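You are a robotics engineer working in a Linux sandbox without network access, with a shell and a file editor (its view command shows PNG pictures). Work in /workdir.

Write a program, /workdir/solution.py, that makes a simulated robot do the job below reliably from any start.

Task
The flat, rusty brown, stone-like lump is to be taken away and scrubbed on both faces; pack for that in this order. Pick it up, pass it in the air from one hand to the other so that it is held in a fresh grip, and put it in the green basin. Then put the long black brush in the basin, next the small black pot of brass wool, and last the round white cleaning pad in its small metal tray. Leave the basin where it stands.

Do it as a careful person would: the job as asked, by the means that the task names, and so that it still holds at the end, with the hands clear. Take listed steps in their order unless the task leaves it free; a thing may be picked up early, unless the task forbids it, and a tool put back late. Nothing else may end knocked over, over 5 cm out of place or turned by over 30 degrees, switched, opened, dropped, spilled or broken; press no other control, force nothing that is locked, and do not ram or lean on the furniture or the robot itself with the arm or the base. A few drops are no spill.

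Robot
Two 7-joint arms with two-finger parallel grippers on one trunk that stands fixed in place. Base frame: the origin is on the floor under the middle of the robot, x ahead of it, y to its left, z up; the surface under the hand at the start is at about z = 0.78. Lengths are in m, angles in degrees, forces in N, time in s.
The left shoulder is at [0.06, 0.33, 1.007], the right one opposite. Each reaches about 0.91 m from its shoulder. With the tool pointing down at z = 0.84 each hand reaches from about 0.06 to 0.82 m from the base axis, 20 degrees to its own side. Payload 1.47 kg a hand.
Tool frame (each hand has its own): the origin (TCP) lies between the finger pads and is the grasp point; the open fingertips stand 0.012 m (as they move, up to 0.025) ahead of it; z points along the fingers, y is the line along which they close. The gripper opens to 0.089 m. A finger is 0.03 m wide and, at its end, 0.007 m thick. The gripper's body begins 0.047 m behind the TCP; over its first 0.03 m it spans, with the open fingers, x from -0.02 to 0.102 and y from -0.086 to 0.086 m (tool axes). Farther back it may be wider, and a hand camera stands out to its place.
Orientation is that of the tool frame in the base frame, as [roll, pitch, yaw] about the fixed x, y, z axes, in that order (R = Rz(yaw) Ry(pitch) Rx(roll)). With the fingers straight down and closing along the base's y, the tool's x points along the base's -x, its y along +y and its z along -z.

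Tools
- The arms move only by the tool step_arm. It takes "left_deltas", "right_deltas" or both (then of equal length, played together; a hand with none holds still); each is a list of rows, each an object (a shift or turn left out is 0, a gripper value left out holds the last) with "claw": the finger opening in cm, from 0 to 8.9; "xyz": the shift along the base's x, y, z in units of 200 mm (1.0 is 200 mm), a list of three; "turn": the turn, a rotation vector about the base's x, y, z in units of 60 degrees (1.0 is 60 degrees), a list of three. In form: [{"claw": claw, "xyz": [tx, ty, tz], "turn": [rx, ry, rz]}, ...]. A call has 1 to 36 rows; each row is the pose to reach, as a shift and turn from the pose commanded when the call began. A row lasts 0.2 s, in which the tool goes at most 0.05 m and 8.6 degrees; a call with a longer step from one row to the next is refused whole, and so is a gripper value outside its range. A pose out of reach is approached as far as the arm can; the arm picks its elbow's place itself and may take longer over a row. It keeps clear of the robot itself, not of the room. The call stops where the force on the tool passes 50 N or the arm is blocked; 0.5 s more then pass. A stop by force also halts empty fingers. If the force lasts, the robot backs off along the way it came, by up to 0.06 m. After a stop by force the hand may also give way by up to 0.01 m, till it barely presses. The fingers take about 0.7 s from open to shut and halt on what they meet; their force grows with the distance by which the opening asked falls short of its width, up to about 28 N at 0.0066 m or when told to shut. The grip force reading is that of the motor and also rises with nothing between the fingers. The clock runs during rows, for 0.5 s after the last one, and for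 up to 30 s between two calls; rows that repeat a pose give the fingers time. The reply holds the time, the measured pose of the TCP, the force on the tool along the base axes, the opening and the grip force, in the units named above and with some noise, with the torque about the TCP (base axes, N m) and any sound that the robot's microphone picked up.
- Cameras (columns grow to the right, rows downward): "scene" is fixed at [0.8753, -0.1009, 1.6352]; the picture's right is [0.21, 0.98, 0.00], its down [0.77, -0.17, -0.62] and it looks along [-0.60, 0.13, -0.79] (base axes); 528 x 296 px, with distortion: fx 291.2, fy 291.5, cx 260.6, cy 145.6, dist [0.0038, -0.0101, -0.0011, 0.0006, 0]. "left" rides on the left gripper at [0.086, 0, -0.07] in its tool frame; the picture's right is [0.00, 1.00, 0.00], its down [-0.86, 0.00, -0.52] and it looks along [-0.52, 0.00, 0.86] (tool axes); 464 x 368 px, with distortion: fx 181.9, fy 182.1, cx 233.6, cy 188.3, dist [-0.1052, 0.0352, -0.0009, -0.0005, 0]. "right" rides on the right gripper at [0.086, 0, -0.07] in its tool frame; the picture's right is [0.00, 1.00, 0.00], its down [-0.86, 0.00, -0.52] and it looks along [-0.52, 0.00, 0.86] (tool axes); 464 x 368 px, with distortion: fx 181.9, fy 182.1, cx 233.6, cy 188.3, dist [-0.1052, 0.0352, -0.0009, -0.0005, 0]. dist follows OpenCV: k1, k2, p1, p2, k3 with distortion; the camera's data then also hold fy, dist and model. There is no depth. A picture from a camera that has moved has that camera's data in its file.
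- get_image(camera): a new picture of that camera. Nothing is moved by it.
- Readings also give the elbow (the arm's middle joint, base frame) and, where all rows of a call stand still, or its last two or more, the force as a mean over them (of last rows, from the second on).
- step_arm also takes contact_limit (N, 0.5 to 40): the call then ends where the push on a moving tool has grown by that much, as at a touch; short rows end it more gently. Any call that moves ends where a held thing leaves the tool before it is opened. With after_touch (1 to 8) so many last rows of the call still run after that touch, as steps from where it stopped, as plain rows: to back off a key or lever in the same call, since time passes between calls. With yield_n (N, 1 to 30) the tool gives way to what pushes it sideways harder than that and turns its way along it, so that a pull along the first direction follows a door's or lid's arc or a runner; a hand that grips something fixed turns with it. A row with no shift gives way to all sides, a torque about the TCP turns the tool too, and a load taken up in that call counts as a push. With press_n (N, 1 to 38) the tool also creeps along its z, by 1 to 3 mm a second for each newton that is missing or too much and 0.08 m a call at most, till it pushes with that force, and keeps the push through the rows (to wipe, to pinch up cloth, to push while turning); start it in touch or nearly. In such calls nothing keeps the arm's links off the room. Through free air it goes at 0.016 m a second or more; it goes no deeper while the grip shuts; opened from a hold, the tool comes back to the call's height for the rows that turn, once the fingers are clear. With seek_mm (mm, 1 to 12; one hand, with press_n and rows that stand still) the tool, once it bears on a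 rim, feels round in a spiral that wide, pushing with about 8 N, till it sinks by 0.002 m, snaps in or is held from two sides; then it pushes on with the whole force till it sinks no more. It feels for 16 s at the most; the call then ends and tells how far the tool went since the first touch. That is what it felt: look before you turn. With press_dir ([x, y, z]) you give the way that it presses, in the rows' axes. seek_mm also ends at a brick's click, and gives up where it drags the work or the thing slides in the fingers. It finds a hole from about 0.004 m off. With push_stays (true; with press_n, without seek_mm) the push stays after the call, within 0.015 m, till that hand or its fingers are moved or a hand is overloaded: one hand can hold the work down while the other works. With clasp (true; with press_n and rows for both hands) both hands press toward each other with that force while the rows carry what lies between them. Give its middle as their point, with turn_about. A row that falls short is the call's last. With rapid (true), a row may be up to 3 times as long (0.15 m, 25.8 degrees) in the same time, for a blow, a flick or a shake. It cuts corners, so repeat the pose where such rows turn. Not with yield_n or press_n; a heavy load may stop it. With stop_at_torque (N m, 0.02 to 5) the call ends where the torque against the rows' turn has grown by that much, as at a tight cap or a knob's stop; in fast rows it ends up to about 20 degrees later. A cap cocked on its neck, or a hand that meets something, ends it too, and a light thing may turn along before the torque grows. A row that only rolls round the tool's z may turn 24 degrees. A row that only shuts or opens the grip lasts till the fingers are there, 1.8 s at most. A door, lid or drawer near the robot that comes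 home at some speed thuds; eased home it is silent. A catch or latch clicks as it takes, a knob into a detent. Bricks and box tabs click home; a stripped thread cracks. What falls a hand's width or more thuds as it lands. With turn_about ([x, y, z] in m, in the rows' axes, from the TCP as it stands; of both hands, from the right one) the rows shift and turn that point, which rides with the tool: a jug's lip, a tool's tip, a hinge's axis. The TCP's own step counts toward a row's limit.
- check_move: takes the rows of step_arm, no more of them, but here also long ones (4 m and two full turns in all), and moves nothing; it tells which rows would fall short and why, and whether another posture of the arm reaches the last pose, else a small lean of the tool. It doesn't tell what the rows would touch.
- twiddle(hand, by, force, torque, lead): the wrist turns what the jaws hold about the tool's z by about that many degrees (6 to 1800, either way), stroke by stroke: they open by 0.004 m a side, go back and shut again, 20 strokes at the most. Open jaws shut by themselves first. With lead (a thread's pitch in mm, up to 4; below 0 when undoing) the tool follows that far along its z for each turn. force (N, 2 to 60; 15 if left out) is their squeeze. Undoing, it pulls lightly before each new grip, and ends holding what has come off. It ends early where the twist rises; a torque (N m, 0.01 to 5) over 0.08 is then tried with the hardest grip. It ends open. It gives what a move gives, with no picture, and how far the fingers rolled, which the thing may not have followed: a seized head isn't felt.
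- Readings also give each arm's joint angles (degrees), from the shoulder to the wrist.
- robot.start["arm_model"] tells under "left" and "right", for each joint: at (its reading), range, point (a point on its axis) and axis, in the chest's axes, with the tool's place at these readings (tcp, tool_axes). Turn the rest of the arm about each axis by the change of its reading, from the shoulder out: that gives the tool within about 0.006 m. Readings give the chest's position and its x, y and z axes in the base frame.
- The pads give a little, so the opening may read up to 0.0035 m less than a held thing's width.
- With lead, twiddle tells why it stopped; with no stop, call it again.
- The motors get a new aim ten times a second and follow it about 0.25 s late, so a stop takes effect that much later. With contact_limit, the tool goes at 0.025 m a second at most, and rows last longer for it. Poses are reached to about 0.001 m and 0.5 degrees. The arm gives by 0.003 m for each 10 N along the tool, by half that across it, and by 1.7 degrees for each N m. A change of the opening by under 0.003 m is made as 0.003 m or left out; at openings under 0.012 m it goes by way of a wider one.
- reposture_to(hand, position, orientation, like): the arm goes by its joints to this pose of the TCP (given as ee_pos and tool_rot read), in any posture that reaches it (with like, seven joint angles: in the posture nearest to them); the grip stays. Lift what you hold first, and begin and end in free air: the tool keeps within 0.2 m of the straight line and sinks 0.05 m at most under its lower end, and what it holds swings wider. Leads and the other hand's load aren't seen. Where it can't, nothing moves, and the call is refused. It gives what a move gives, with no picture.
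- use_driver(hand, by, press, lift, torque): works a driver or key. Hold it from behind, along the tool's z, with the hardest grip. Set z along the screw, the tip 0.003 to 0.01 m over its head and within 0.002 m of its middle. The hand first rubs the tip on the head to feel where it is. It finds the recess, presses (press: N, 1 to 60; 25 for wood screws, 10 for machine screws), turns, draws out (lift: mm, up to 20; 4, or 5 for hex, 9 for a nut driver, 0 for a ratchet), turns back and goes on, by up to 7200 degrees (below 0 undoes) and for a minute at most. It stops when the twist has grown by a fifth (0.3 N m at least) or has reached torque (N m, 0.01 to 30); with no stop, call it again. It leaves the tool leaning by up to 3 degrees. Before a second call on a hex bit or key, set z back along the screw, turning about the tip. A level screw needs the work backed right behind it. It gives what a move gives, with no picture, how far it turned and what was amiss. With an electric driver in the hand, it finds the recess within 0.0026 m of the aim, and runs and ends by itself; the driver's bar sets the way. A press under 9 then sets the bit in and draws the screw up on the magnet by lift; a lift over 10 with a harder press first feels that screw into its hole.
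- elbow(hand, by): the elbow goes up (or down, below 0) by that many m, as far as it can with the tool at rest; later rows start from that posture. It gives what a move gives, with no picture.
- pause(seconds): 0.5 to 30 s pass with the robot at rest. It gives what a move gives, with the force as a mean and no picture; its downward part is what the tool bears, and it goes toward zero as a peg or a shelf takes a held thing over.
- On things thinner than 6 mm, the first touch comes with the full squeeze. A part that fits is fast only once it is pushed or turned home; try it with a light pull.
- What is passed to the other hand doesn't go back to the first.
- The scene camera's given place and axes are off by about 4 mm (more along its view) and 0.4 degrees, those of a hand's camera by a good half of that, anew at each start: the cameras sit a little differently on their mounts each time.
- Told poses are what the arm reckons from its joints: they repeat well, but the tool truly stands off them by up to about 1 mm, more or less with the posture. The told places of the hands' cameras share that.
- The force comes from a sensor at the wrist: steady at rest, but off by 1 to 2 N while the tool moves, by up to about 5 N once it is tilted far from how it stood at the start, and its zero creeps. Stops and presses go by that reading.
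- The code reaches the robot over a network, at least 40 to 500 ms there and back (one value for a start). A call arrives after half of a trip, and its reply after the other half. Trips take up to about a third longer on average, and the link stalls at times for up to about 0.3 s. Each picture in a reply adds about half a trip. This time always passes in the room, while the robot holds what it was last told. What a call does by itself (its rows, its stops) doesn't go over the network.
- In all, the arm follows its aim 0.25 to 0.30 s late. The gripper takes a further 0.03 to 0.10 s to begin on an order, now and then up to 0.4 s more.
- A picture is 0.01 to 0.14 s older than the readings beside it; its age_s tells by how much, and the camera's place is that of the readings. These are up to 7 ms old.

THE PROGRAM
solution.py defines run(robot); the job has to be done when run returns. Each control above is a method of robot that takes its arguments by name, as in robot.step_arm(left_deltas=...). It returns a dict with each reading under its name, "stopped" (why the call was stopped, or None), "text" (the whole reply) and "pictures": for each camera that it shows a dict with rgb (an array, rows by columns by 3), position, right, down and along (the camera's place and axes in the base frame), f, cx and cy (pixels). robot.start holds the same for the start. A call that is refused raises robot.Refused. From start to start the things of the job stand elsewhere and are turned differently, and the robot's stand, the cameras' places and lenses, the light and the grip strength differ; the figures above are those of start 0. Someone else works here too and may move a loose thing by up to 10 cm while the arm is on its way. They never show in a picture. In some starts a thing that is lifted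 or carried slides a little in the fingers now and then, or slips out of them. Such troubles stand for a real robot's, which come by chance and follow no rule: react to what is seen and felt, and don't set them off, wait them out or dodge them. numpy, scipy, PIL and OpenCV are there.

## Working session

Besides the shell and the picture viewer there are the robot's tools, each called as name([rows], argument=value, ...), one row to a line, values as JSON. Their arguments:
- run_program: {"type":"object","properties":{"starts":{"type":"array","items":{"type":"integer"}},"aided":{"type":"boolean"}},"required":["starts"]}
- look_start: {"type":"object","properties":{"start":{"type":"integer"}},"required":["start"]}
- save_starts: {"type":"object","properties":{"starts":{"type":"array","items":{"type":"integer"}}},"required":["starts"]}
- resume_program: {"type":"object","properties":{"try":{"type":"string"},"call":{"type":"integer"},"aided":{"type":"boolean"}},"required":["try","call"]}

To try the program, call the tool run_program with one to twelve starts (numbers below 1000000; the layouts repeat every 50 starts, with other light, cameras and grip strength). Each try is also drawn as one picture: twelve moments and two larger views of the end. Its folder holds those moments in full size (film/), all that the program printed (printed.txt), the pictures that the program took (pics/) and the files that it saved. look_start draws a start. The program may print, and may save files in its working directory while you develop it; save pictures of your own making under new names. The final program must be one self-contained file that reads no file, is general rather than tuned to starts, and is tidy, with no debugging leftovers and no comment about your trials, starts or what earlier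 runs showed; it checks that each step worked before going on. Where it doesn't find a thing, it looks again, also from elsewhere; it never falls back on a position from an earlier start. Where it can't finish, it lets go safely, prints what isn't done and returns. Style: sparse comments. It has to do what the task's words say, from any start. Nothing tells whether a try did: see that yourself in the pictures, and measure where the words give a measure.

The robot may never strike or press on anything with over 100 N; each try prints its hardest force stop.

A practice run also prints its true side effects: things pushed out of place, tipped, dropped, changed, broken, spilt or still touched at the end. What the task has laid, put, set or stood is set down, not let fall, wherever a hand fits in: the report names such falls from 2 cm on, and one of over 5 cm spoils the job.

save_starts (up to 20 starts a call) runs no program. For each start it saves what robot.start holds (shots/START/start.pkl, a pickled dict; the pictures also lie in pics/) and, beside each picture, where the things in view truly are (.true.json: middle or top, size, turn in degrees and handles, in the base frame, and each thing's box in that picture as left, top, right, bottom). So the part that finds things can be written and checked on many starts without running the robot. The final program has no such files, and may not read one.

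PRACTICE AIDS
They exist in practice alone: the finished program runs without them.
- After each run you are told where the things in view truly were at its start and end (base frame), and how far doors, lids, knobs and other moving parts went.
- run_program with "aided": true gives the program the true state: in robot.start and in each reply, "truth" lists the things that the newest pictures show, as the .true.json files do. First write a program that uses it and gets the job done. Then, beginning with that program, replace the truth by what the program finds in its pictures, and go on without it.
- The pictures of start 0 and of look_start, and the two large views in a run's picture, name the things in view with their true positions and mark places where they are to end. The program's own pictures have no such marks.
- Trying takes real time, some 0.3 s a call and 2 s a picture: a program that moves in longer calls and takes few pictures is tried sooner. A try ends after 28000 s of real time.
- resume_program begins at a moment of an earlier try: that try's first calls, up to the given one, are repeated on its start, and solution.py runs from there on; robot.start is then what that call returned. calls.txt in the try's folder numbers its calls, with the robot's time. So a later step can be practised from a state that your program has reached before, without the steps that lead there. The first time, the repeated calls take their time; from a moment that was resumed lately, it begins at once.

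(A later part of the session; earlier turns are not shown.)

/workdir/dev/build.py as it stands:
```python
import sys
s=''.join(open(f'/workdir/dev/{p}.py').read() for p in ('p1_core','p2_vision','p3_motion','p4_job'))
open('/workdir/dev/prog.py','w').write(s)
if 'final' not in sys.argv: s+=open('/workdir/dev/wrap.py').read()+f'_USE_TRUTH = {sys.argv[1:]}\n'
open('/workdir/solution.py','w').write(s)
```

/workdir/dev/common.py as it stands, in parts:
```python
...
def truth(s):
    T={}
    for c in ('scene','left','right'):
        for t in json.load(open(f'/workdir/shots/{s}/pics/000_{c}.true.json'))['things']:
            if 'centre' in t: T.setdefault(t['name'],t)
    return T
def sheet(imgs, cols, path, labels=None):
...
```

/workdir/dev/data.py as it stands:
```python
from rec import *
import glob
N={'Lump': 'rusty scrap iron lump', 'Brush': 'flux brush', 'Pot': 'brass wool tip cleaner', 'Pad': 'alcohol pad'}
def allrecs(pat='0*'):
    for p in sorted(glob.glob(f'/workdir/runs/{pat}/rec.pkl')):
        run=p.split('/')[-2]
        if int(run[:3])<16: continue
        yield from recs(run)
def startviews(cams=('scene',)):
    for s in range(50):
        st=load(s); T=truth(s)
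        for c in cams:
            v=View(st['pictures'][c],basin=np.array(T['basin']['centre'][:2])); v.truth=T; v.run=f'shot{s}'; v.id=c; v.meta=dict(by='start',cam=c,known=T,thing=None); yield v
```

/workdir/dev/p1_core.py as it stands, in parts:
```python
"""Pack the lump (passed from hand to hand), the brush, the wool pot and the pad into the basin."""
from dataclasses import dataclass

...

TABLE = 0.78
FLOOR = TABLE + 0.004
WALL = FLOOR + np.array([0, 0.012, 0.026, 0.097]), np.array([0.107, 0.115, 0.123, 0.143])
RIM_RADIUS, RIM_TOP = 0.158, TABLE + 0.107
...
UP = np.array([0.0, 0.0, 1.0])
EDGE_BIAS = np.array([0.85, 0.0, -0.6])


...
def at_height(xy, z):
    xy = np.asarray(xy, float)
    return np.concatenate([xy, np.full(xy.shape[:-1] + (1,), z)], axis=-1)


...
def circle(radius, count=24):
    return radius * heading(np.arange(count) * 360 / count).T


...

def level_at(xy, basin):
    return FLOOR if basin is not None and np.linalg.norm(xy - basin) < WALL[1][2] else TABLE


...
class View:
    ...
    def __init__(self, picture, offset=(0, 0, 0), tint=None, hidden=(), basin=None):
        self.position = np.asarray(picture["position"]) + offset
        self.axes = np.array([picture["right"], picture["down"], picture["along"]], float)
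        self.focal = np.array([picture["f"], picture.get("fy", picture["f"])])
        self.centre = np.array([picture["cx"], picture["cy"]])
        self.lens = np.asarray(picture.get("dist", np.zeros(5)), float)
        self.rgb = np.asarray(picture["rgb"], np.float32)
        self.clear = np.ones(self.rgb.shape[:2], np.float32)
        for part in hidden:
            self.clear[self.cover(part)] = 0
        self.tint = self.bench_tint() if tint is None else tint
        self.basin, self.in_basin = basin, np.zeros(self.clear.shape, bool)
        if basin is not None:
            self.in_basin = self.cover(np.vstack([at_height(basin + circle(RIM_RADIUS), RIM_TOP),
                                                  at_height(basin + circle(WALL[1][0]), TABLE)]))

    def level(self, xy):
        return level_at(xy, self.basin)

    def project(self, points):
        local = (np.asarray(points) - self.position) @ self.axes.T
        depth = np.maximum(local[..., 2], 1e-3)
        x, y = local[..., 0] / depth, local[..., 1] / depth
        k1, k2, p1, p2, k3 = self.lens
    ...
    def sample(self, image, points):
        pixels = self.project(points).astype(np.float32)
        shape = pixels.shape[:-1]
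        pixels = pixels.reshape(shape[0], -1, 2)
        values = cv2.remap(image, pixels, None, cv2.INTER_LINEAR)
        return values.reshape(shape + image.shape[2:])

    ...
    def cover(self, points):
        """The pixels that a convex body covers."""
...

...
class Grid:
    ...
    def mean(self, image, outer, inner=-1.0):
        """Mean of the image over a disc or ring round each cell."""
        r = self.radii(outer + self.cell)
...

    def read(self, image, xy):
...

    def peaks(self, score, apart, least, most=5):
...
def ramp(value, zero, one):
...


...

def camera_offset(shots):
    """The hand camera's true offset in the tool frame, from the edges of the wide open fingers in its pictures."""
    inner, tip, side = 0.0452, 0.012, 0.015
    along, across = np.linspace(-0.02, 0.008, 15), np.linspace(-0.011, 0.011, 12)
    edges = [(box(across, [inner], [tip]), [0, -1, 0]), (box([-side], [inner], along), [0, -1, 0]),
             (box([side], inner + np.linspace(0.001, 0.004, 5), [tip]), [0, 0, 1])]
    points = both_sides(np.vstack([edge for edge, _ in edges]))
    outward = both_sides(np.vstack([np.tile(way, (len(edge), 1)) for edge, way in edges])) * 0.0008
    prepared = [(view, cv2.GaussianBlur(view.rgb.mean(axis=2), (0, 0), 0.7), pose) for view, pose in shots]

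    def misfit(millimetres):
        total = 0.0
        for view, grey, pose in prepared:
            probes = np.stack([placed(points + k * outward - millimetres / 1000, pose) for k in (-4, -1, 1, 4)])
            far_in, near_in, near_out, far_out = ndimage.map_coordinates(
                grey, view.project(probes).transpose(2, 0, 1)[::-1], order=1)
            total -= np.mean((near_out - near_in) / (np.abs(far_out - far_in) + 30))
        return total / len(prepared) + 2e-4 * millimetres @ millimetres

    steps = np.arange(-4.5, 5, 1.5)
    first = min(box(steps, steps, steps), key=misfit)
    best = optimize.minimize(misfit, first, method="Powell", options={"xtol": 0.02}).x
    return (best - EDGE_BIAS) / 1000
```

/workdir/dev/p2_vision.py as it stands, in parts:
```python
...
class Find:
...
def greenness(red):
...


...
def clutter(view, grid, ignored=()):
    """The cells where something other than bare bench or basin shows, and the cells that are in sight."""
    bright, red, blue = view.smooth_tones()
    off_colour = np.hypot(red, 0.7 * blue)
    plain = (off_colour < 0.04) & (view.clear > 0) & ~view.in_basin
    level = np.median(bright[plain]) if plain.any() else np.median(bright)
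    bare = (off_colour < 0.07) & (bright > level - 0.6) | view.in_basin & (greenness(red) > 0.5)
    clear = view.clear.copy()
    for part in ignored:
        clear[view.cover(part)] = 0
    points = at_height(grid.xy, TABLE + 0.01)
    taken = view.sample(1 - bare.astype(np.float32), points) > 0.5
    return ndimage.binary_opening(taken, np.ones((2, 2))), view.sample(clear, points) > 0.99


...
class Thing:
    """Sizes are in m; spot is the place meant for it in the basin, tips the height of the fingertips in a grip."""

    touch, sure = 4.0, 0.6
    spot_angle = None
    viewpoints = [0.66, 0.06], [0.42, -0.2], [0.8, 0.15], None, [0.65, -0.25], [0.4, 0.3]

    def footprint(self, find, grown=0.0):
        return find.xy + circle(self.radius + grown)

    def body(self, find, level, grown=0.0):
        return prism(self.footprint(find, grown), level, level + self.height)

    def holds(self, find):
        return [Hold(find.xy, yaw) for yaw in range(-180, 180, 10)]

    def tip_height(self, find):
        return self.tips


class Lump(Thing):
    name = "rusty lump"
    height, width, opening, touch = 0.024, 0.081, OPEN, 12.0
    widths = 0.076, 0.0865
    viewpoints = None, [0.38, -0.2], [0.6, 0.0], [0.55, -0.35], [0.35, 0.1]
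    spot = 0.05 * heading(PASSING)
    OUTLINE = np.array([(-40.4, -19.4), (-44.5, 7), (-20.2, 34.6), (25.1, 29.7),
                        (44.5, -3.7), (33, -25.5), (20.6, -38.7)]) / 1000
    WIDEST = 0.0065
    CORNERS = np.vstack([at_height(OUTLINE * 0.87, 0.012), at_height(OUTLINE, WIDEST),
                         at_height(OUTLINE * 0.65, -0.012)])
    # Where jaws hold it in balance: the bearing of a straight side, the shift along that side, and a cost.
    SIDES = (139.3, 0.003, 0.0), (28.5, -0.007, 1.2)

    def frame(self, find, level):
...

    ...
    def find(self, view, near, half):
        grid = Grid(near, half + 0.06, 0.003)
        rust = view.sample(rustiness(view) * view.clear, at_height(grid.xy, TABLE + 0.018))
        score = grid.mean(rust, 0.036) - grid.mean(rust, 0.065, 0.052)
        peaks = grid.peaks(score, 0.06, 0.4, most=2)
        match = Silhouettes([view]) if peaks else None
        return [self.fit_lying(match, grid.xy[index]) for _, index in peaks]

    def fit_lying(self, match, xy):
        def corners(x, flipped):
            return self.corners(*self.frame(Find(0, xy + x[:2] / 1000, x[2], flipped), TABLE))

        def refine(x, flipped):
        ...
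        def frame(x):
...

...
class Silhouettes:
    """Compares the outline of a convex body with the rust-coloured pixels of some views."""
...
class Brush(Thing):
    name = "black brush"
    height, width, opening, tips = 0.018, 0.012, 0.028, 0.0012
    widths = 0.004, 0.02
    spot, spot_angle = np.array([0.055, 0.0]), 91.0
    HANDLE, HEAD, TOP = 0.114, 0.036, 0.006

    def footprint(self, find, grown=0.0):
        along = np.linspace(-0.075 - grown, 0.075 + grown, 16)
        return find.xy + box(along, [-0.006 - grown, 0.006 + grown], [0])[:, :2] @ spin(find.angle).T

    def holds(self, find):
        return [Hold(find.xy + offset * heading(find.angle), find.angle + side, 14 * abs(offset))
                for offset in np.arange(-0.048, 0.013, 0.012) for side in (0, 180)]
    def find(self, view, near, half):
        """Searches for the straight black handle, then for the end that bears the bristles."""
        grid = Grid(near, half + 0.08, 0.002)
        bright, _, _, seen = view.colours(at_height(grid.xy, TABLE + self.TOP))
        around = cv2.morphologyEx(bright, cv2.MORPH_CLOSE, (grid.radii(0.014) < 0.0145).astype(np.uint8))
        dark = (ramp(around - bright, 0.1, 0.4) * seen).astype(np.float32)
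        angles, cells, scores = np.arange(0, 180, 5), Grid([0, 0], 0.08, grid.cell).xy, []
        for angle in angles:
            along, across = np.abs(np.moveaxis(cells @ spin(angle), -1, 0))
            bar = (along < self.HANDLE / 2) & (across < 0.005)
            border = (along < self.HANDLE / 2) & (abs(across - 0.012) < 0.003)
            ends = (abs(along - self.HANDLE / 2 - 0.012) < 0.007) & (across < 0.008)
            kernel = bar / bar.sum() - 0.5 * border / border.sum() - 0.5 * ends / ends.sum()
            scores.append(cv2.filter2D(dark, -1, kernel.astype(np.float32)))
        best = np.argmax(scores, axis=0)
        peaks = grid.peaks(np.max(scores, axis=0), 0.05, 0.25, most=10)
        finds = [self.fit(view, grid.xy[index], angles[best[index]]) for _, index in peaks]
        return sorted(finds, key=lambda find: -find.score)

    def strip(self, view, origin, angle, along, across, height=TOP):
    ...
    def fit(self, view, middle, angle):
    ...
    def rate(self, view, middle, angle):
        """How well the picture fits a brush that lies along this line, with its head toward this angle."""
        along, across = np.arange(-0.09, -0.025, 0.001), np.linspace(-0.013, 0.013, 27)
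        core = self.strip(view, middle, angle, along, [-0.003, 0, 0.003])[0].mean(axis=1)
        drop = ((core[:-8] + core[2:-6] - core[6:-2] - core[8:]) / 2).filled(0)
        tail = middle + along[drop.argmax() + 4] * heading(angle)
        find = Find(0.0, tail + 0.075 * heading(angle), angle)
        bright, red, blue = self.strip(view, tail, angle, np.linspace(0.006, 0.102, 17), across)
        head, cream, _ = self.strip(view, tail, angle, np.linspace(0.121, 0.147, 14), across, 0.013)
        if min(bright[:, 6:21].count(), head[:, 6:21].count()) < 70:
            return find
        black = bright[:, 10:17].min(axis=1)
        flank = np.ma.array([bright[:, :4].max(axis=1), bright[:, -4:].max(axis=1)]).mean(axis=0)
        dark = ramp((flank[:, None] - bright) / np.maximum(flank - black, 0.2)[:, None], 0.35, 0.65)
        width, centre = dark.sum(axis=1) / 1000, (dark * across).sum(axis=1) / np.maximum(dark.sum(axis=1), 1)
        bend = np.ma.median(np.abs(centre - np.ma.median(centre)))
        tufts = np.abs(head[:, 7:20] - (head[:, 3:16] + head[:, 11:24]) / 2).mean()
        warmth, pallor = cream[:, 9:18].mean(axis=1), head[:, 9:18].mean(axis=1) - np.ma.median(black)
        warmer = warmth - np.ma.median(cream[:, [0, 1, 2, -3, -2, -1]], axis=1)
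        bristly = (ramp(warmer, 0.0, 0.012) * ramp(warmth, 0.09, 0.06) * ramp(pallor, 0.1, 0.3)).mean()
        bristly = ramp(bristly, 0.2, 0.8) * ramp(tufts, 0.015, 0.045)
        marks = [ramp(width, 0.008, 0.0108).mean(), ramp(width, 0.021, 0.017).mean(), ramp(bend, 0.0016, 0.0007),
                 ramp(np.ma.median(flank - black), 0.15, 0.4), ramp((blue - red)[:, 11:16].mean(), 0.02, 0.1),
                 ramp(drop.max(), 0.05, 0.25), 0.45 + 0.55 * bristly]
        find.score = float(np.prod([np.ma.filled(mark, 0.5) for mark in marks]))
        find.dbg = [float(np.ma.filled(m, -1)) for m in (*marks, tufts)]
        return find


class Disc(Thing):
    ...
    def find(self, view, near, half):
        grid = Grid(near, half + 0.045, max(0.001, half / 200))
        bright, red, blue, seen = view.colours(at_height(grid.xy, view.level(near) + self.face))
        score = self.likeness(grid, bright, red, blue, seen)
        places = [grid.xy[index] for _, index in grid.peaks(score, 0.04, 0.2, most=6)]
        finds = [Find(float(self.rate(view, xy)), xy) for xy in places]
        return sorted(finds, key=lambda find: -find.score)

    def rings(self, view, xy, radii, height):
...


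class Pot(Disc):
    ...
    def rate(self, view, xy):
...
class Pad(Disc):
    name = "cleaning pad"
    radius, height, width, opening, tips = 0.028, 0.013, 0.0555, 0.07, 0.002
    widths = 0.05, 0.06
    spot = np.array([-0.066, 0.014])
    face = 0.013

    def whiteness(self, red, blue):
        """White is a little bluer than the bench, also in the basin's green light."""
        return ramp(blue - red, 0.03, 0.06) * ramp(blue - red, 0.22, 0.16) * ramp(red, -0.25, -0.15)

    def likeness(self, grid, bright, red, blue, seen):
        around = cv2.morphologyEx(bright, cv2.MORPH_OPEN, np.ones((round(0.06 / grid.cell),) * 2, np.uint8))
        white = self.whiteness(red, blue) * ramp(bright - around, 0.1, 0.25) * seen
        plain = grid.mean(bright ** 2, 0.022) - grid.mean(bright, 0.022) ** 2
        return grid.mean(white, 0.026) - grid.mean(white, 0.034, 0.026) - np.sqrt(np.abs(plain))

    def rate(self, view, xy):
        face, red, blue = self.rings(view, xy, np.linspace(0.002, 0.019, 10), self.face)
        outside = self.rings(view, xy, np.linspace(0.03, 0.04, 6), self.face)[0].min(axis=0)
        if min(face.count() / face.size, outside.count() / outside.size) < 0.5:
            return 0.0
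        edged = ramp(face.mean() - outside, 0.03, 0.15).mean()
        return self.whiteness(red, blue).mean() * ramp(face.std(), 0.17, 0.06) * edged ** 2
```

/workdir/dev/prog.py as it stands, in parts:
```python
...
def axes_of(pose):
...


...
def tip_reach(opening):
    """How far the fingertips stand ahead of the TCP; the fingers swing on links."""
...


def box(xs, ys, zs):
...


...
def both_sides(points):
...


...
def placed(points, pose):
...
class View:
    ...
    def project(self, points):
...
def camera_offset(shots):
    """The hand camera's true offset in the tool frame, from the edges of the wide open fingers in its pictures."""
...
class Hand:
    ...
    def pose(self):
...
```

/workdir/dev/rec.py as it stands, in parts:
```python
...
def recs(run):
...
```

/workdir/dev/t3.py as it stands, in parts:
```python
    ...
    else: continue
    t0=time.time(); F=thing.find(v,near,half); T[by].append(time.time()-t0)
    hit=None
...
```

View /workdir/view/a.png

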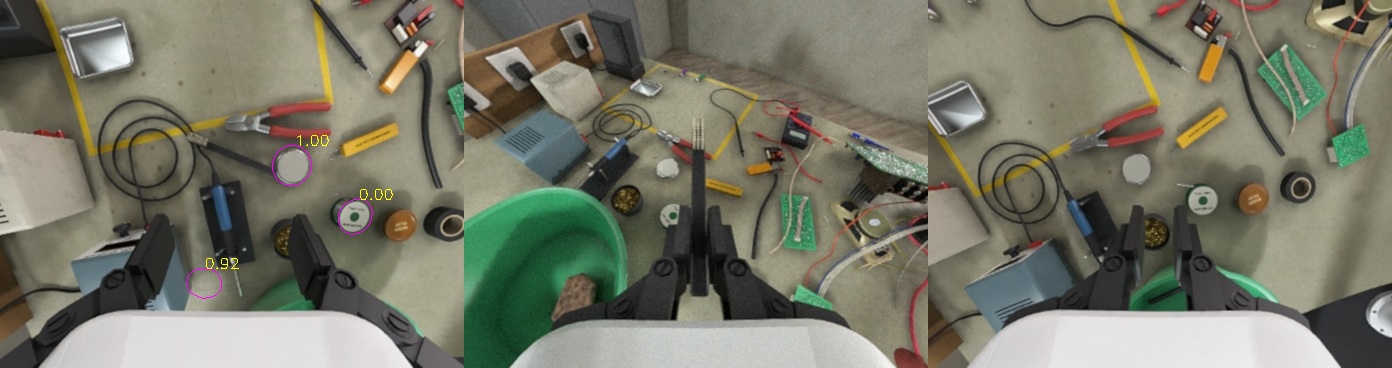

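```bash
cd /workdir/dev; cp p4_job.py old_p4.py; python - <<'E'
s=open('p1_core.py').read()
s=s.replace('''        self.basin, self.in_basin = basin, np.zeros(self.clear.shape, bool)
        if basin is not None:
            self.in_basin = self.cover(np.vstack([at_height(basin + circle(RIM_RADIUS), RIM_TOP),
                                                  at_height(basin + circle(WALL[1][0]), TABLE)]))

''','''        self.basin, self.in_basin = basin, np.zeros(self.clear.shape, bool)
        if basin is not None:
            self.in_basin = self.cover(np.vstack([rim_of(basin), at_height(basin + circle(WALL[1][0]), TABLE)]))

    def toward(self, xy):
        """This view, with what the basin hides left out unless the place is in it."""
        view = copy(self)
        if self.basin is not None and self.level(xy) == TABLE:
            view.clear = self.clear * ~self.cover(rim_of(self.basin))
        return view

''')
s=s.replace('''def level_at(''','''def rim_of(basin):
    return at_height(basin + circle(RIM_RADIUS), RIM_TOP)


def level_at(''')
s=s.replace("from dataclasses import dataclass","from copy import copy\nfrom dataclasses import dataclass")
open('p1_core.py','w').write(s)

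s=open('p2_vision.py').read()
s=s.replace('''    bare = (off_colour < 0.07) & (bright > level - 0.6) | view.in_basin & (greenness(red) > 0.5)
''','''    thin = cv2.morphologyEx(bright, cv2.MORPH_BLACKHAT, np.ones((11, 11), np.uint8)) > 0.3
    bare = (off_colour < 0.07) & (blue - red < 0.06) & (bright > level - 0.6) & ~thin
    bare = np.where(view.in_basin, greenness(red) > 0.5, bare) | (greenness(red) > 0.5) & view.in_basin
''')
s=s.replace('''    bare = np.where(view.in_basin, greenness(red) > 0.5, bare) | (greenness(red) > 0.5) & view.in_basin
''','''    bare |= view.in_basin & (greenness(red) > 0.5)
''')
s=s.replace('''        match = Silhouettes([view]) if peaks else None
        return [self.fit_lying(match, grid.xy[index]) for _, index in peaks]

    def fit_lying(self, match, xy):
        def corners(x, flipped):
            return self.corners(*self.frame(Find(0, xy + x[:2] / 1000, x[2], flipped), TABLE))
''','''        return [self.fit_lying(view, grid.xy[index]) for _, index in peaks]

    def fit_lying(self, view, xy):
        match = Silhouettes([view.toward(xy)])

        def corners(x, flipped):
            return self.corners(*self.frame(Find(0, xy + x[:2] / 1000, x[2], flipped), view.level(xy)))
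''')
s=s.replace("peaks = grid.peaks(score, 0.06, 0.4, most=2)","peaks = grid.peaks(score, 0.06, 0.3, most=3)")
s=s.replace("(head[:, 3:16] + head[:, 11:24]) / 2).mean()","(head[:, 3:16] + head[:, 11:24]) / 2).mean(axis=1)")
s=s.replace("ramp(tufts, 0.015, 0.045)","ramp(np.ma.median(tufts), 0.015, 0.045)")
s=s.replace("(*marks, tufts)","(*marks, np.ma.median(tufts))")
s=s.replace("ramp(width, 0.008, 0.0108).mean(),","ramp(width, 0.008, 0.0108).mean() ** 2,")
s=s.replace('''        outside = self.rings(view, xy, np.linspace(0.03, 0.04, 6), self.face)[0].min(axis=0)
        if min(face.count() / face.size, outside.count() / outside.size) < 0.5:
            return 0.0
        edged = ramp(face.mean() - outside, 0.03, 0.15).mean()
''','''        edge = self.rings(view, xy, np.arange(0.02, 0.039, 0.001), self.face)[0]
        step = (edge[:-6] - edge[6:]).max(axis=0)
        if min(face.count() / face.size, step.count() / step.size) < 0.5:
            return 0.0
        edged = ramp(step, 0.04, 0.12).mean()
''')
s=s.replace('''        finds = [self.fit(view, grid.xy[index], angles[best[index]]) for _, index in peaks]
        return sorted(finds, key=lambda find: -find.score)
''','''        return [self.fit(view, grid.xy[index], angles[best[index]]) for _, index in peaks]
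''')
s=s.replace('''        finds = [Find(float(self.rate(view, xy)), xy) for xy in places]
        return sorted(finds, key=lambda find: -find.score)
''','''        return [Find(float(self.rate(view, xy)), xy) for xy in places]
''')
s=s.replace('''    touch, sure = 4.0, 0.6
    spot_angle = None
    viewpoints = [0.66, 0.06], [0.42, -0.2], [0.8, 0.15], None, [0.65, -0.25], [0.4, 0.3]
''','''    touch, sure = 4.0, 0.6
    spot_angle = None
    scene_first = True
    carrying_leans = -15, 60

    def search(self, view, near, half, least):
        """The finds on the bench that score this much at least, the best first."""
        finds = [find for find in self.find(view, near, half) if find.score > least and find.xy[0] > BENCH_EDGE]
        return sorted(finds, key=lambda find: -find.score)
''')
s=s.replace('''    viewpoints = None, [0.38, -0.2], [0.6, 0.0], [0.55, -0.35], [0.35, 0.1]
''','''    carrying_leans = -15, 8
''')
s=s.replace('''    widths = 0.004, 0.02
    spot, spot_angle = np.array([0.055, 0.0]), 91.0
''','''    widths = 0.005, 0.016
    sure, scene_first = 0.5, False
    spot, spot_angle = np.array([-0.055, 0.0]), 89.0
''')
s=s.replace("spot = np.array([-0.066, 0.014])","spot = np.array([0.066, 0.014])")
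open('p2_vision.py','w').write(s)
s=open('p1_core.py').read()
s=s.replace("TABLE = 0.78\n","TABLE, BENCH_EDGE = 0.78, 0.17\n")
open('p1_core.py','w').write(s)
s=open('t3.py').read()
s=s.replace("F=thing.find(v,near,half)","F=thing.search(v,near,half,-1)")
open('t3.py','w').write(s)
E
python build.py Brush Pot Pad; python t3.py Brush '0*' > o1.txt &  (python t3.py Pad; python t3.py Lump '0*') > o2.txt; wait; cat o1.txt o2.txt
```

```text
survey 9 t 1.19 [[0.82, 0.96, 1.0, 1.0, 1.0], [-2.6, -0.71, 1.76, 3.69, 6.88], [-3.89, -3.07, -1.35, 3.35, 3.36], [-0.61, -0.48, 0.08, 0.48, 0.8]]
look_closely 9 t 0.45 [[0.44, 0.79, 0.97, 0.99, 1.0], [-8.13, -3.31, -1.02, 1.06, 1.75], [-2.73, -2.57, -0.91, 2.01, 4.77], [-0.71, -0.54, -0.04, 0.38, 0.89]]
close_on 9 t 0.27 [[0.38, 0.79, 0.96, 1.0, 1.0], [-13.56, -5.19, -2.1, 0.78, 3.73], [-2.97, -2.76, -1.08, 1.6, 4.6], [-0.67, -0.39, 0.01, 0.3, 0.34]]
study_basin 40 t 0.27 [[0.07, 0.97, 1.0, 1.0, 1.0], [-3.35, -0.06, 1.42, 3.17, 5.02], [-4.35, -2.2, -0.4, 2.39, 2.69], [-176.43, -0.7, -0.3, 0.63, 1.0]]
weak 3
   (0.07, '017_start9', 17, 'study_basin', [-3.0, 3.0], -176, [0.34, 1.0, 0.55, 1.0, 1.0, 0.4, 1.0, 0.12])
   (0.38, '017_start4', 15, 'close_on', [-14.0, 5.0], 0, [0.63, 1.0, 1.0, 1.0, 1.0, 1.0, 0.6, 0.29])
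   (0.44, '017_start4', 14, 'look_closely', [-8.0, 5.0], -1, [0.95, 1.0, 1.0, 0.83, 1.0, 1.0, 0.56, 0.23])
FP
   (0.51, '017_start4', 19, 'look_closely', [0.65, 0.26], [0.58, 0.93, 0.99, 1.0, 1.0, 0.96, 1.0, 0.05])
   (0.51, '017_start4', 13, 'survey', [0.71, -0.13], [0.95, 1.0, 1.0, 1.0, 1.0, 0.7, 0.77, 0.1])
   (0.51, '017_start22', 23, 'survey', [0.71, -0.08], [0.8, 1.0, 1.0, 1.0, 1.0, 0.84, 0.77, 0.1])
   (0.46, '017_start22', 15, 'look_closely', [0.54, 0.3], [0.98, 0.98, 1.0, 1.0, 1.0, 1.0, 0.48, 0.02])
   (0.45, '017_start9', 26, 'survey', [0.65, -0.19], [1.0, 1.0, 1.0, 1.0, 1.0, 1.0, 0.45, 0.2])
   (0.44, '017_start4', 13, 'survey', [0.64, -0.14], [0.98, 1.0, 1.0, 1.0, 1.0, 1.0, 0.45, 0.22])
   (0.43, '017_start9', 26, 'survey', [0.62, 0.21], [0.96, 1.0, 1.0, 1.0, 1.0, 1.0, 0.45, 0.02])
   (0.43, '017_start19', 23, 'survey', [0.77, -0.09], [0.75, 1.0, 1.0, 1.0, 1.0, 0.61, 0.95, 0.09])
survey 28 t 0.11 [[0.95, 1.0, 1.0, 1.0, 1.0], [-2.76, -2.71, 0.59, 1.73, 2.35], [-5.37, -3.44, -1.03, 0.23, 1.62], [0.0, 0.0, 0.0, 0.0, 0.0]]
look_closely 13 t 0.10 [[1.0, 1.0, 1.0, 1.0, 1.0], [-3.72, -3.0, -1.23, 0.38, 2.13], [-3.7, -3.18, -0.93, 0.21, 1.58], [0.0, 0.0, 0.0, 0.0, 0.0]]
close_on 12 t 0.02 [[1.0, 1.0, 1.0, 1.0, 1.0], [-4.48, -4.03, -2.01, -0.96, 0.36], [-3.68, -2.07, -0.44, 0.64, 2.21], [0.0, 0.0, 0.0, 0.0, 0.0]]
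study_basin 8 t 0.06 [[1.0, 1.0, 1.0, 1.0, 1.0], [-3.11, -3.11, -2.44, 0.07, 0.08], [-3.0, -2.45, -1.45, 0.58, 0.58], [0.0, 0.0, 0.0, 0.0, 0.0]]
start 50 t 0.12 [[0.96, 1.0, 1.0, 1.0, 1.0], [-9.52, -6.37, 0.21, 8.02, 12.58], [-10.31, -2.86, 2.26, 8.68, 17.11], [0.0, 0.0, 0.0, 0.0, 0.0]]
weak 0
FP
   (0.63, '017_start4', 13, 'survey', [0.48, 0.3], 0)
   (0.6, '017_start0', 4, 'close_on', [0.24, -0.14], 0)
   (0.5, '017_start22', 24, 'look_closely', [0.55, 0.33], 0)
   (0.5, '017_start19', 23, 'survey', [0.94, 0.39], 0)
   (0.45, '016_start3', 23, 'look_closely', [0.49, 0.28], 0)
   (0.3, '017_start4', 19, 'look_closely', [0.48, 0.29], 0)
   (0.27, '017_start44', 5, 'look_closely', [0.28, -0.02], 0)
   (0.27, '017_start4', 14, 'look_closely', [0.52, 0.29], 0)
sightings 9 t 0.89 [[0.77, 0.82, 0.9, 0.92, 0.92], [-5.97, -4.35, 2.23, 8.31, 9.92], [-8.23, -6.51, 2.15, 5.8, 11.37], [0.0, 0.0, 0.0, 0.0, 0.0]]
look_closely 17 t 0.18 [[0.92, 0.94, 0.95, 0.96, 0.97], [-3.11, -3.1, -1.87, -0.6, 1.93], [-1.84, -1.55, -0.35, 0.71, 1.04], [0.0, 0.0, 0.0, 0.0, 0.0]]
close_on 14 t 0.16 [[0.94, 0.95, 0.96, 0.97, 0.97], [-4.08, -3.3, -2.74, -1.01, 1.04], [-2.03, -1.59, -0.81, 0.97, 1.35], [0.0, 0.0, 0.0, 0.0, 0.0]]
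study_basin 52 t 0.43 [[0.89, 0.92, 0.96, 0.97, 0.97], [-4.13, -3.6, -1.64, 0.45, 0.64], [-3.06, -1.9, 0.51, 2.39, 3.31], [0.0, 0.0, 0.0, 0.0, 0.0]]
survey 2 t 0.35 [[0.92, 0.92, 0.93, 0.94, 0.94], [-2.25, -2.18, -1.89, -1.6, -1.53], [-1.52, -1.44, -1.1, -0.75, -0.67], [0.0, 0.0, 0.0, 0.0, 0.0]]
weak 4
   (0, '016_start3', 15, 'study_basin')
   (0, '017_start19', 12, 'study_basin')
   (0, '017_start22', 12, 'study_basin')
   (0, '017_start27', 15, 'study_basin')
FP
   (0.91, '017_start27', 22, 'survey', [0.37, 0.19], 0)
   (0.79, '017_start9', 29, 'study_basin', [0.33, 0.12], 0)
   (0.79, '017_start9', 18, 'study_basin', [0.33, 0.12], 0)
   (0.79, '017_start22', 18, 'study_basin', [0.33, 0.24], 0)
   (0.79, '017_start0', 24, 'study_basin', [0.33, 0.18], 0)
   (0.78, '017_start4', 26, 'study_basin', [0.33, 0.18], 0)
   (0.78, '017_start4', 22, 'study_basin', [0.33, 0.19], 0)
   (0.78, '017_start19', 18, 'study_basin', [0.39, 0.24], 0)
```

```bash
cd /workdir/dev; head -qn1 ../runs/01[67]*/log.txt | cut -c1-60; python - <<'E'
from data import *
np.set_printoptions(precision=1,suppress=True,linewidth=200)
from collections import defaultdict
D=defaultdict(list)
for v in allrecs():
    if v.meta['by'] in('look_closely','close_on') and v.meta['thing']!='Brush':
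        th=getattr(prog,v.meta['thing'])(); t=v.truth.get(N[v.meta['thing']])
        if not t: continue
        F=th.search(v,np.array(t['centre'][:2]),.03,.5); pose=v.meta[v.meta['cam']]
        if F and np.hypot(*pose[3:5])<5: D[v.run,v.meta['cam']].append((v.meta['thing'][:3]+v.meta['by'][0],(np.r_[F[0].xy-t['centre'][:2],0]@axes_of(pose)*1000)[:2].round(1).tolist()))
for k in D: print(k,*D[k][:5])
E
```

```text
offsets [1.9, -0.8, 3.2] [2.8, -1.0, -4.4] tints [-0.019, -0
offsets [-2.0, 3.3, -2.3] [-0.2, 2.0, -2.8] tints [0.009, -0
offsets [1.2, 0.7, 0.5] [-0.9, -0.3, -0.8] tints [-0.012, -0
offsets [2.0, -0.2, -0.5] [-4.1, -0.2, 4.1] tints [0.029, -0
offsets [1.6, 1.6, -0.1] [0.5, 1.4, 0.4] tints [0.054, -0.17
offsets [2.4, -1.9, 0.6] [1.9, -0.3, -2.2] tints [0.014, -0.
offsets [0.4, 1.9, -3.8] [-0.9, -1.0, -0.3] tints [0.016, -0
offsets [-1.9, 3.3, 1.6] [-3.6, -0.1, 3.3] tints [0.047, -0.
offsets [0.9, 3.8, 0.6] [0.3, -1.5, -1.9] tints [0.054, -0.1
('016_start3', 'right') ('Luml', [0.9, -0.4]) ('Lumc', [2.6, -0.7]) ('Luml', [1.5, -0.9]) ('Luml', [1.3, -0.0]) ('Lumc', [2.8, -0.6])
('016_start3', 'left') ('Potl', [2.2, 0.2]) ('Potc', [2.8, -1.0]) ('Padl', [2.2, -0.5]) ('Padc', [2.1, -0.9])
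('017_start0', 'right') ('Luml', [1.9, -0.7]) ('Lumc', [4.1, 1.5]) ('Luml', [3.3, 0.8]) ('Luml', [3.1, -0.4]) ('Lumc', [3.2, -0.9])
('017_start0', 'left') ('Potl', [0.0, 0.0]) ('Potc', [0.6, -1.3]) ('Padl', [-0.3, -0.9]) ('Padc', [0.9, -0.3])
('017_start19', 'right') ('Luml', [-1.8, 0.9]) ('Lumc', [-1.0, 1.1])
('017_start19', 'left') ('Potc', [1.6, 2.7]) ('Padl', [3.1, 0.5]) ('Padc', [4.5, 2.3])
('017_start21', 'left') ('Potl', [3.1, -3.3]) ('Potc', [4.0, -3.6]) ('Padl', [1.8, -3.7]) ('Padc', [1.8, -3.7])
('017_start22', 'right') ('Luml', [2.5, -1.6]) ('Lumc', [2.6, -2.0])
('017_start22', 'left') ('Potl', [3.3, -2.4]) ('Potc', [3.5, -1.0]) ('Padl', [2.5, -2.0]) ('Padc', [4.1, -0.4])
('017_start27', 'right') ('Luml', [3.0, -0.7]) ('Lumc', [3.4, -1.0]) ('Luml', [2.7, -1.0]) ('Lumc', [3.0, -1.4])
('017_start27', 'left') ('Potl', [0.7, -2.7]) ('Potc', [1.2, -2.6]) ('Padl', [0.8, -3.5]) ('Padc', [3.4, -2.3])
('017_start4', 'right') ('Luml', [2.3, -1.6]) ('Lumc', [2.4, -1.7])
('017_start4', 'left') ('Potl', [-0.3, -0.9]) ('Potc', [0.0, 0.0]) ('Padl', [-0.3, -0.9]) ('Padc', [-0.3, -0.9])
('017_start44', 'right') ('Luml', [0.1, 0.7]) ('Lumc', [2.7, 0.8]) ('Luml', [1.1, 0.2])
('017_start9', 'right') ('Luml', [2.9, -1.4]) ('Lumc', [3.1, -1.4])
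('017_start9', 'left') ('Potl', [2.9, -1.2]) ('Potc', [2.9, -1.2]) ('Padl', [3.8, -1.3]) ('Padc', [3.2, -0.1])
```

```bash
cd /workdir/dev; cat t_cal.py | head -30; python - <<'E'
from data import *
np.set_printoptions(precision=1,suppress=True,linewidth=200)
for run in ['017_start19','017_start21','017_start27','017_start0','017_start4']:
    V=recs(run)
    for cam in ('left','right'):
        out=[]
        for v in V:
            if v.meta['cam']==cam and v.meta['widths'][cam=='right']>.088:
                out.append((camera_offset([(v,v.meta[cam])])*1000).round(1).tolist())
        print(run,cam,out)
I=[]
for run in ['017_start19','017_start21','017_start27']:
    v=[v for v in recs(run) if v.meta['thing']=='Pot' and v.meta['by']=='close_on'][0]
    k=3; im=cv2.resize(v.rgb.astype('u1'),None,fx=k,fy=k,interpolation=cv2.INTER_CUBIC)
    w=v.meta['widths'][0]; pose=v.meta['left']
    for P in (placed(both_sides(box([-.015,0,.015],[w/2],tip_reach(w)-np.array([0,.01,.02]))),pose), at_height(v.truth[N['Pot']]['centre'][:2]+circle(.034),.81)):
        for p in (v.project(P)+.5)*k-.5: cv2.circle(im,tuple(p.round().astype(int)),1,(255,0,255),-1)
    I.append(im[420:860,340:1040])
sheet(I,2,'/workdir/view/a.png')
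E
```

```text
from common import *; from p1_core import *
import time
def hp(d,h): return pose_of(np.array(d[h+'_ee_pos']),Rotation.from_euler('xyz',d[h+'_tool_rot'],degrees=True).as_matrix())
O=[];t=time.time()
for s in range(50):
    d=load(s)
    for h in('left','right'): O.append(camera_offset([(View(d['pictures'][h]),hp(d,h))])*1000)
O=np.array(O); print(O.mean(0),O.std(0),np.abs(O).max(0),(time.time()-t)/100, O[:2])
F={}
for s in range(50):
    d=load(s); T=truth(s)
    for c in('scene','left','right'):
        v=View(d['pictures'][c],hidden=None if c=='scene' else own_hand(hp(d,c),0.089))
        F.setdefault('tint',[]).append([0,*v.tint])
        for n,r0,r1,z in [('rusty scrap iron lump',0,.025,.804),('brass wool tip cleaner',0,.022,.806),('brass wool tip cleaner',.029,.033,.81),('alcohol pad',0,.02,.793),('lid',.01,.026,.803),('solder reel',.01,.02,.809),('insulating tape',.021,.029,.799),('flux brush',0,.003,.786),('basin',.12,.14,.887)]:
            if n not in T: continue
            if c!='scene' and n!='basin' and (T[n]['centre'][0]>0.5 and T[n]['centre'][1]>0.0): continue
            g=Grid(T[n]['centre'],r1,0.002); r=g.radii(r1); m=(r>=r0)&(r<=r1)
            L,a,b,seen=v.colours(at_height(g.xy,z))
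            if seen[m].all():
                L0=np.median(v.colours(at_height(Grid(T[n]['centre'],0.08,0.004).xy,TABLE))[0])
                F.setdefault(n+str(r0),[]).append([L[m].mean()-L0,a[m].mean(),b[m].mean()])
np.set_printoptions(precision=2,suppress=True)
for k,v in F.items(): print(k,len(v),*np.percentile(v,[2,10,50,90,98],axis=0).T)
017_start19 left [[-0.8, -1.6, -0.0]]
017_start19 right [[0.2, 0.1, -0.2], [-0.0, 0.1, 0.3]]
017_start21 left [[-1.1, 1.0, 0.1]]
017_start21 right [[-0.8, -0.1, 0.4], [-0.9, 0.1, 0.2]]
017_start27 left [[2.1, 3.2, -3.2]]
017_start27 right [[2.5, -1.3, -2.4], [-0.3, -0.1, 0.2], [0.8, 0.2, -0.5], [0.4, 0.0, -0.7], [0.1, 0.0, -0.8]]
017_start0 left [[1.5, -0.5, 0.1]]
017_start0 right [[0.6, 0.2, -0.1], [0.2, -0.1, -0.0], [0.4, 0.2, -0.2], [0.5, -0.2, -0.5], [0.3, 0.5, 0.0], [0.2, 0.6, -0.1], [0.5, 0.1, -0.3], [0.3, 0.3, -0.1]]
017_start4 left [[2.3, -0.2, 0.0]]
017_start4 right [[-0.3, 0.5, 0.2], [-0.2, 0.4, 0.4], [0.6, 0.5, 0.2]]
```

View /workdir/view/a.png

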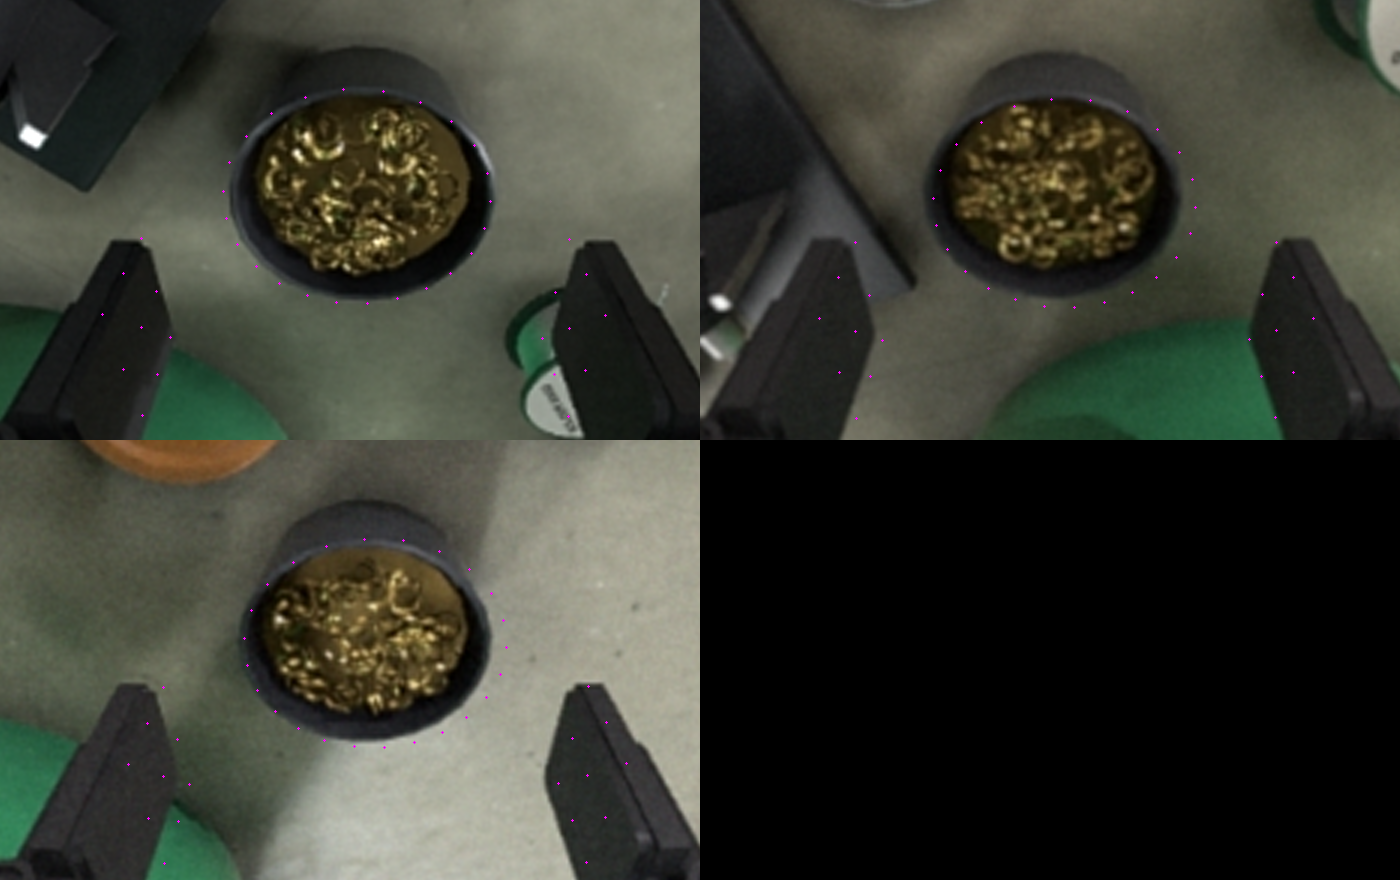

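```bash
cd /workdir/dev; python - <<'E'
s=open('p1_core.py').read()
i=s.index('def camera_offset(')
s=s[:i]+'''class Mount:
    """Learns where a hand's camera truly sits, in the tool frame, from the edges of the empty fingers."""

    OFFSETS = box(*[np.linspace(-0.0064, 0.0064, 17)] * 3)
    BLUR_BIAS = np.array([0.00085, 0.0, -0.0006])

    def __init__(self):
        self.fit = -200 * np.sum(self.OFFSETS ** 2, axis=1)

    def learn(self, view, pose, opening):
        inner, tip, side = opening / 2 + 0.0008, tip_reach(opening), 0.015
        along, across = tip - np.linspace(0.004, 0.032, 10), np.linspace(-0.011, 0.011, 10)
        edges = [(box(across, [inner], [tip]), [0, -1, 0]), (box([-side], [inner], along), [0, -1, 0]),
                 (box([side], inner + np.linspace(0.001, 0.004, 5), [tip]), [0, 0, 1])]
        points = both_sides(np.vstack([edge for edge, _ in edges])) - self.OFFSETS[:, None]
        outward = both_sides(np.vstack([np.tile(way, (len(edge), 1)) for edge, way in edges])) * 0.0008
        grey = cv2.GaussianBlur(view.rgb.mean(axis=2), (0, 0), 0.7)
        far_in, near_in, near_out, far_out = (view.sample(grey, placed(points + k * outward, pose))
                                              for k in (-4, -1, 1, 4))
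        self.fit += np.mean((near_out - near_in) / (np.abs(far_out - far_in) + 30), axis=1)

    def offset(self):
        weights = np.exp((self.fit - self.fit.max()) / (0.03 * np.ptp(self.fit)))
        return weights @ self.OFFSETS / weights.sum() - self.BLUR_BIAS
'''
s=s.replace("EDGE_BIAS = np.array([0.85, 0.0, -0.6])\n","")
open('p1_core.py','w').write(s)
E
python build.py; python - <<'E'
from data import *
import time
np.set_printoptions(precision=1,suppress=True,linewidth=200)
ALL=[]
for run in sorted(r.split('/')[-1] for r in glob.glob('/workdir/runs/01[67]*')):
    V=recs(run); M={'left':Mount(),'right':Mount()}; out=[]
    for v in V:
        cam=v.meta['cam']
        if cam=='scene': continue
        w=v.meta['widths'][cam=='right']; pose=v.meta[cam]
        empty=v.meta['by'] in('look_closely','close_on','survey') or w>.088
        if empty: t0=time.time(); M[cam].learn(v,pose,w); t1=time.time()-t0
        if v.meta['by']=='close_on':
            th=getattr(prog,v.meta['thing'])(); t=v.truth.get(N[v.meta['thing']])
            v.position=v.position+axes_of(pose)@M[cam].offset()
            F=th.search(v,np.array(t['centre'][:2]),.03,.5)
            if F and np.hypot(*pose[3:5])<25:
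                e=(np.r_[F[0].xy-t['centre'][:2],0]@axes_of(pose)*1000)[:2]; out.append((v.meta['thing'][:3],e.round(1).tolist())); ALL.append(e)
    print(run,M['left'].offset()*1000,M['right'].offset()*1000,*out)
print(np.mean(ALL,0),np.std(ALL,0),t1)
E
```

```text
016_start3 [-0.8  0.8 -0. ] [ 0.2 -0.8  0.3] ('Lum', [3.1, -1.4]) ('Lum', [3.1, -1.3]) ('Bru', [2.1, -0.8]) ('Pot', [1.9, -0.7]) ('Pad', [1.4, -0.1])
017_start0 [ 1.8 -0.2 -0.2] [ 0.4  0.  -0.1] ('Lum', [4.5, 1.5]) ('Lum', [3.6, -0.9]) ('Lum', [3.4, -0.2]) ('Bru', [2.1, -0.6]) ('Pot', [1.5, -1.6]) ('Pad', [1.9, -0.7])
017_start19 [ 0.2 -1.6 -0.5] [ 0.4  0.  -0.3] ('Lum', [-0.8, 1.2]) ('Bru', [2.3, -1.9]) ('Pot', [1.4, -0.1]) ('Pad', [4.1, 0.3])
017_start21 [-0.9  1.3  0.1] [-0.6  0.   0.3] ('Lum', [0.9, 0.4]) ('Bru', [1.1, -1.5]) ('Pot', [2.5, -2.0]) ('Pad', [1.9, -2.3])
017_start22 [-0.7  0.8 -0.7] [-0.2  0.  -0.1] ('Lum', [2.3, -2.0]) ('Bru', [2.1, -1.2]) ('Pot', [2.2, 0.5]) ('Pad', [0.9, -0.2]) ('Pad', [2.2, 0.3])
017_start27 [ 2.3  3.2 -3.2] [-0. -0. -0.] ('Lum', [3.7, -1.4]) ('Lum', [3.1, -1.4]) ('Bru', [1.9, 0.3]) ('Pot', [1.6, 1.5]) ('Pad', [1.6, 1.5])
017_start4 [2.1 0.2 0.1] [0.2 0.4 0.3] ('Lum', [2.3, -1.1]) ('Pot', [2.0, -0.0]) ('Pad', [1.9, -0.7])
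017_start44 [1.5 0.2 0. ] [0.1 0.1 0.3] ('Lum', [2.8, 0.9])
017_start9 [-1.   0.7 -0.2] [-0.4 -0.1  0.4] ('Lum', [2.9, -1.4]) ('Bru', [1.0, -0.5]) ('Pot', [1.4, 0.1]) ('Pad', [1.2, 0.6]) ('Pad', [3.5, 0.8])
[ 2.2 -0.4] [1. 1.] 0.09810590744018555
```

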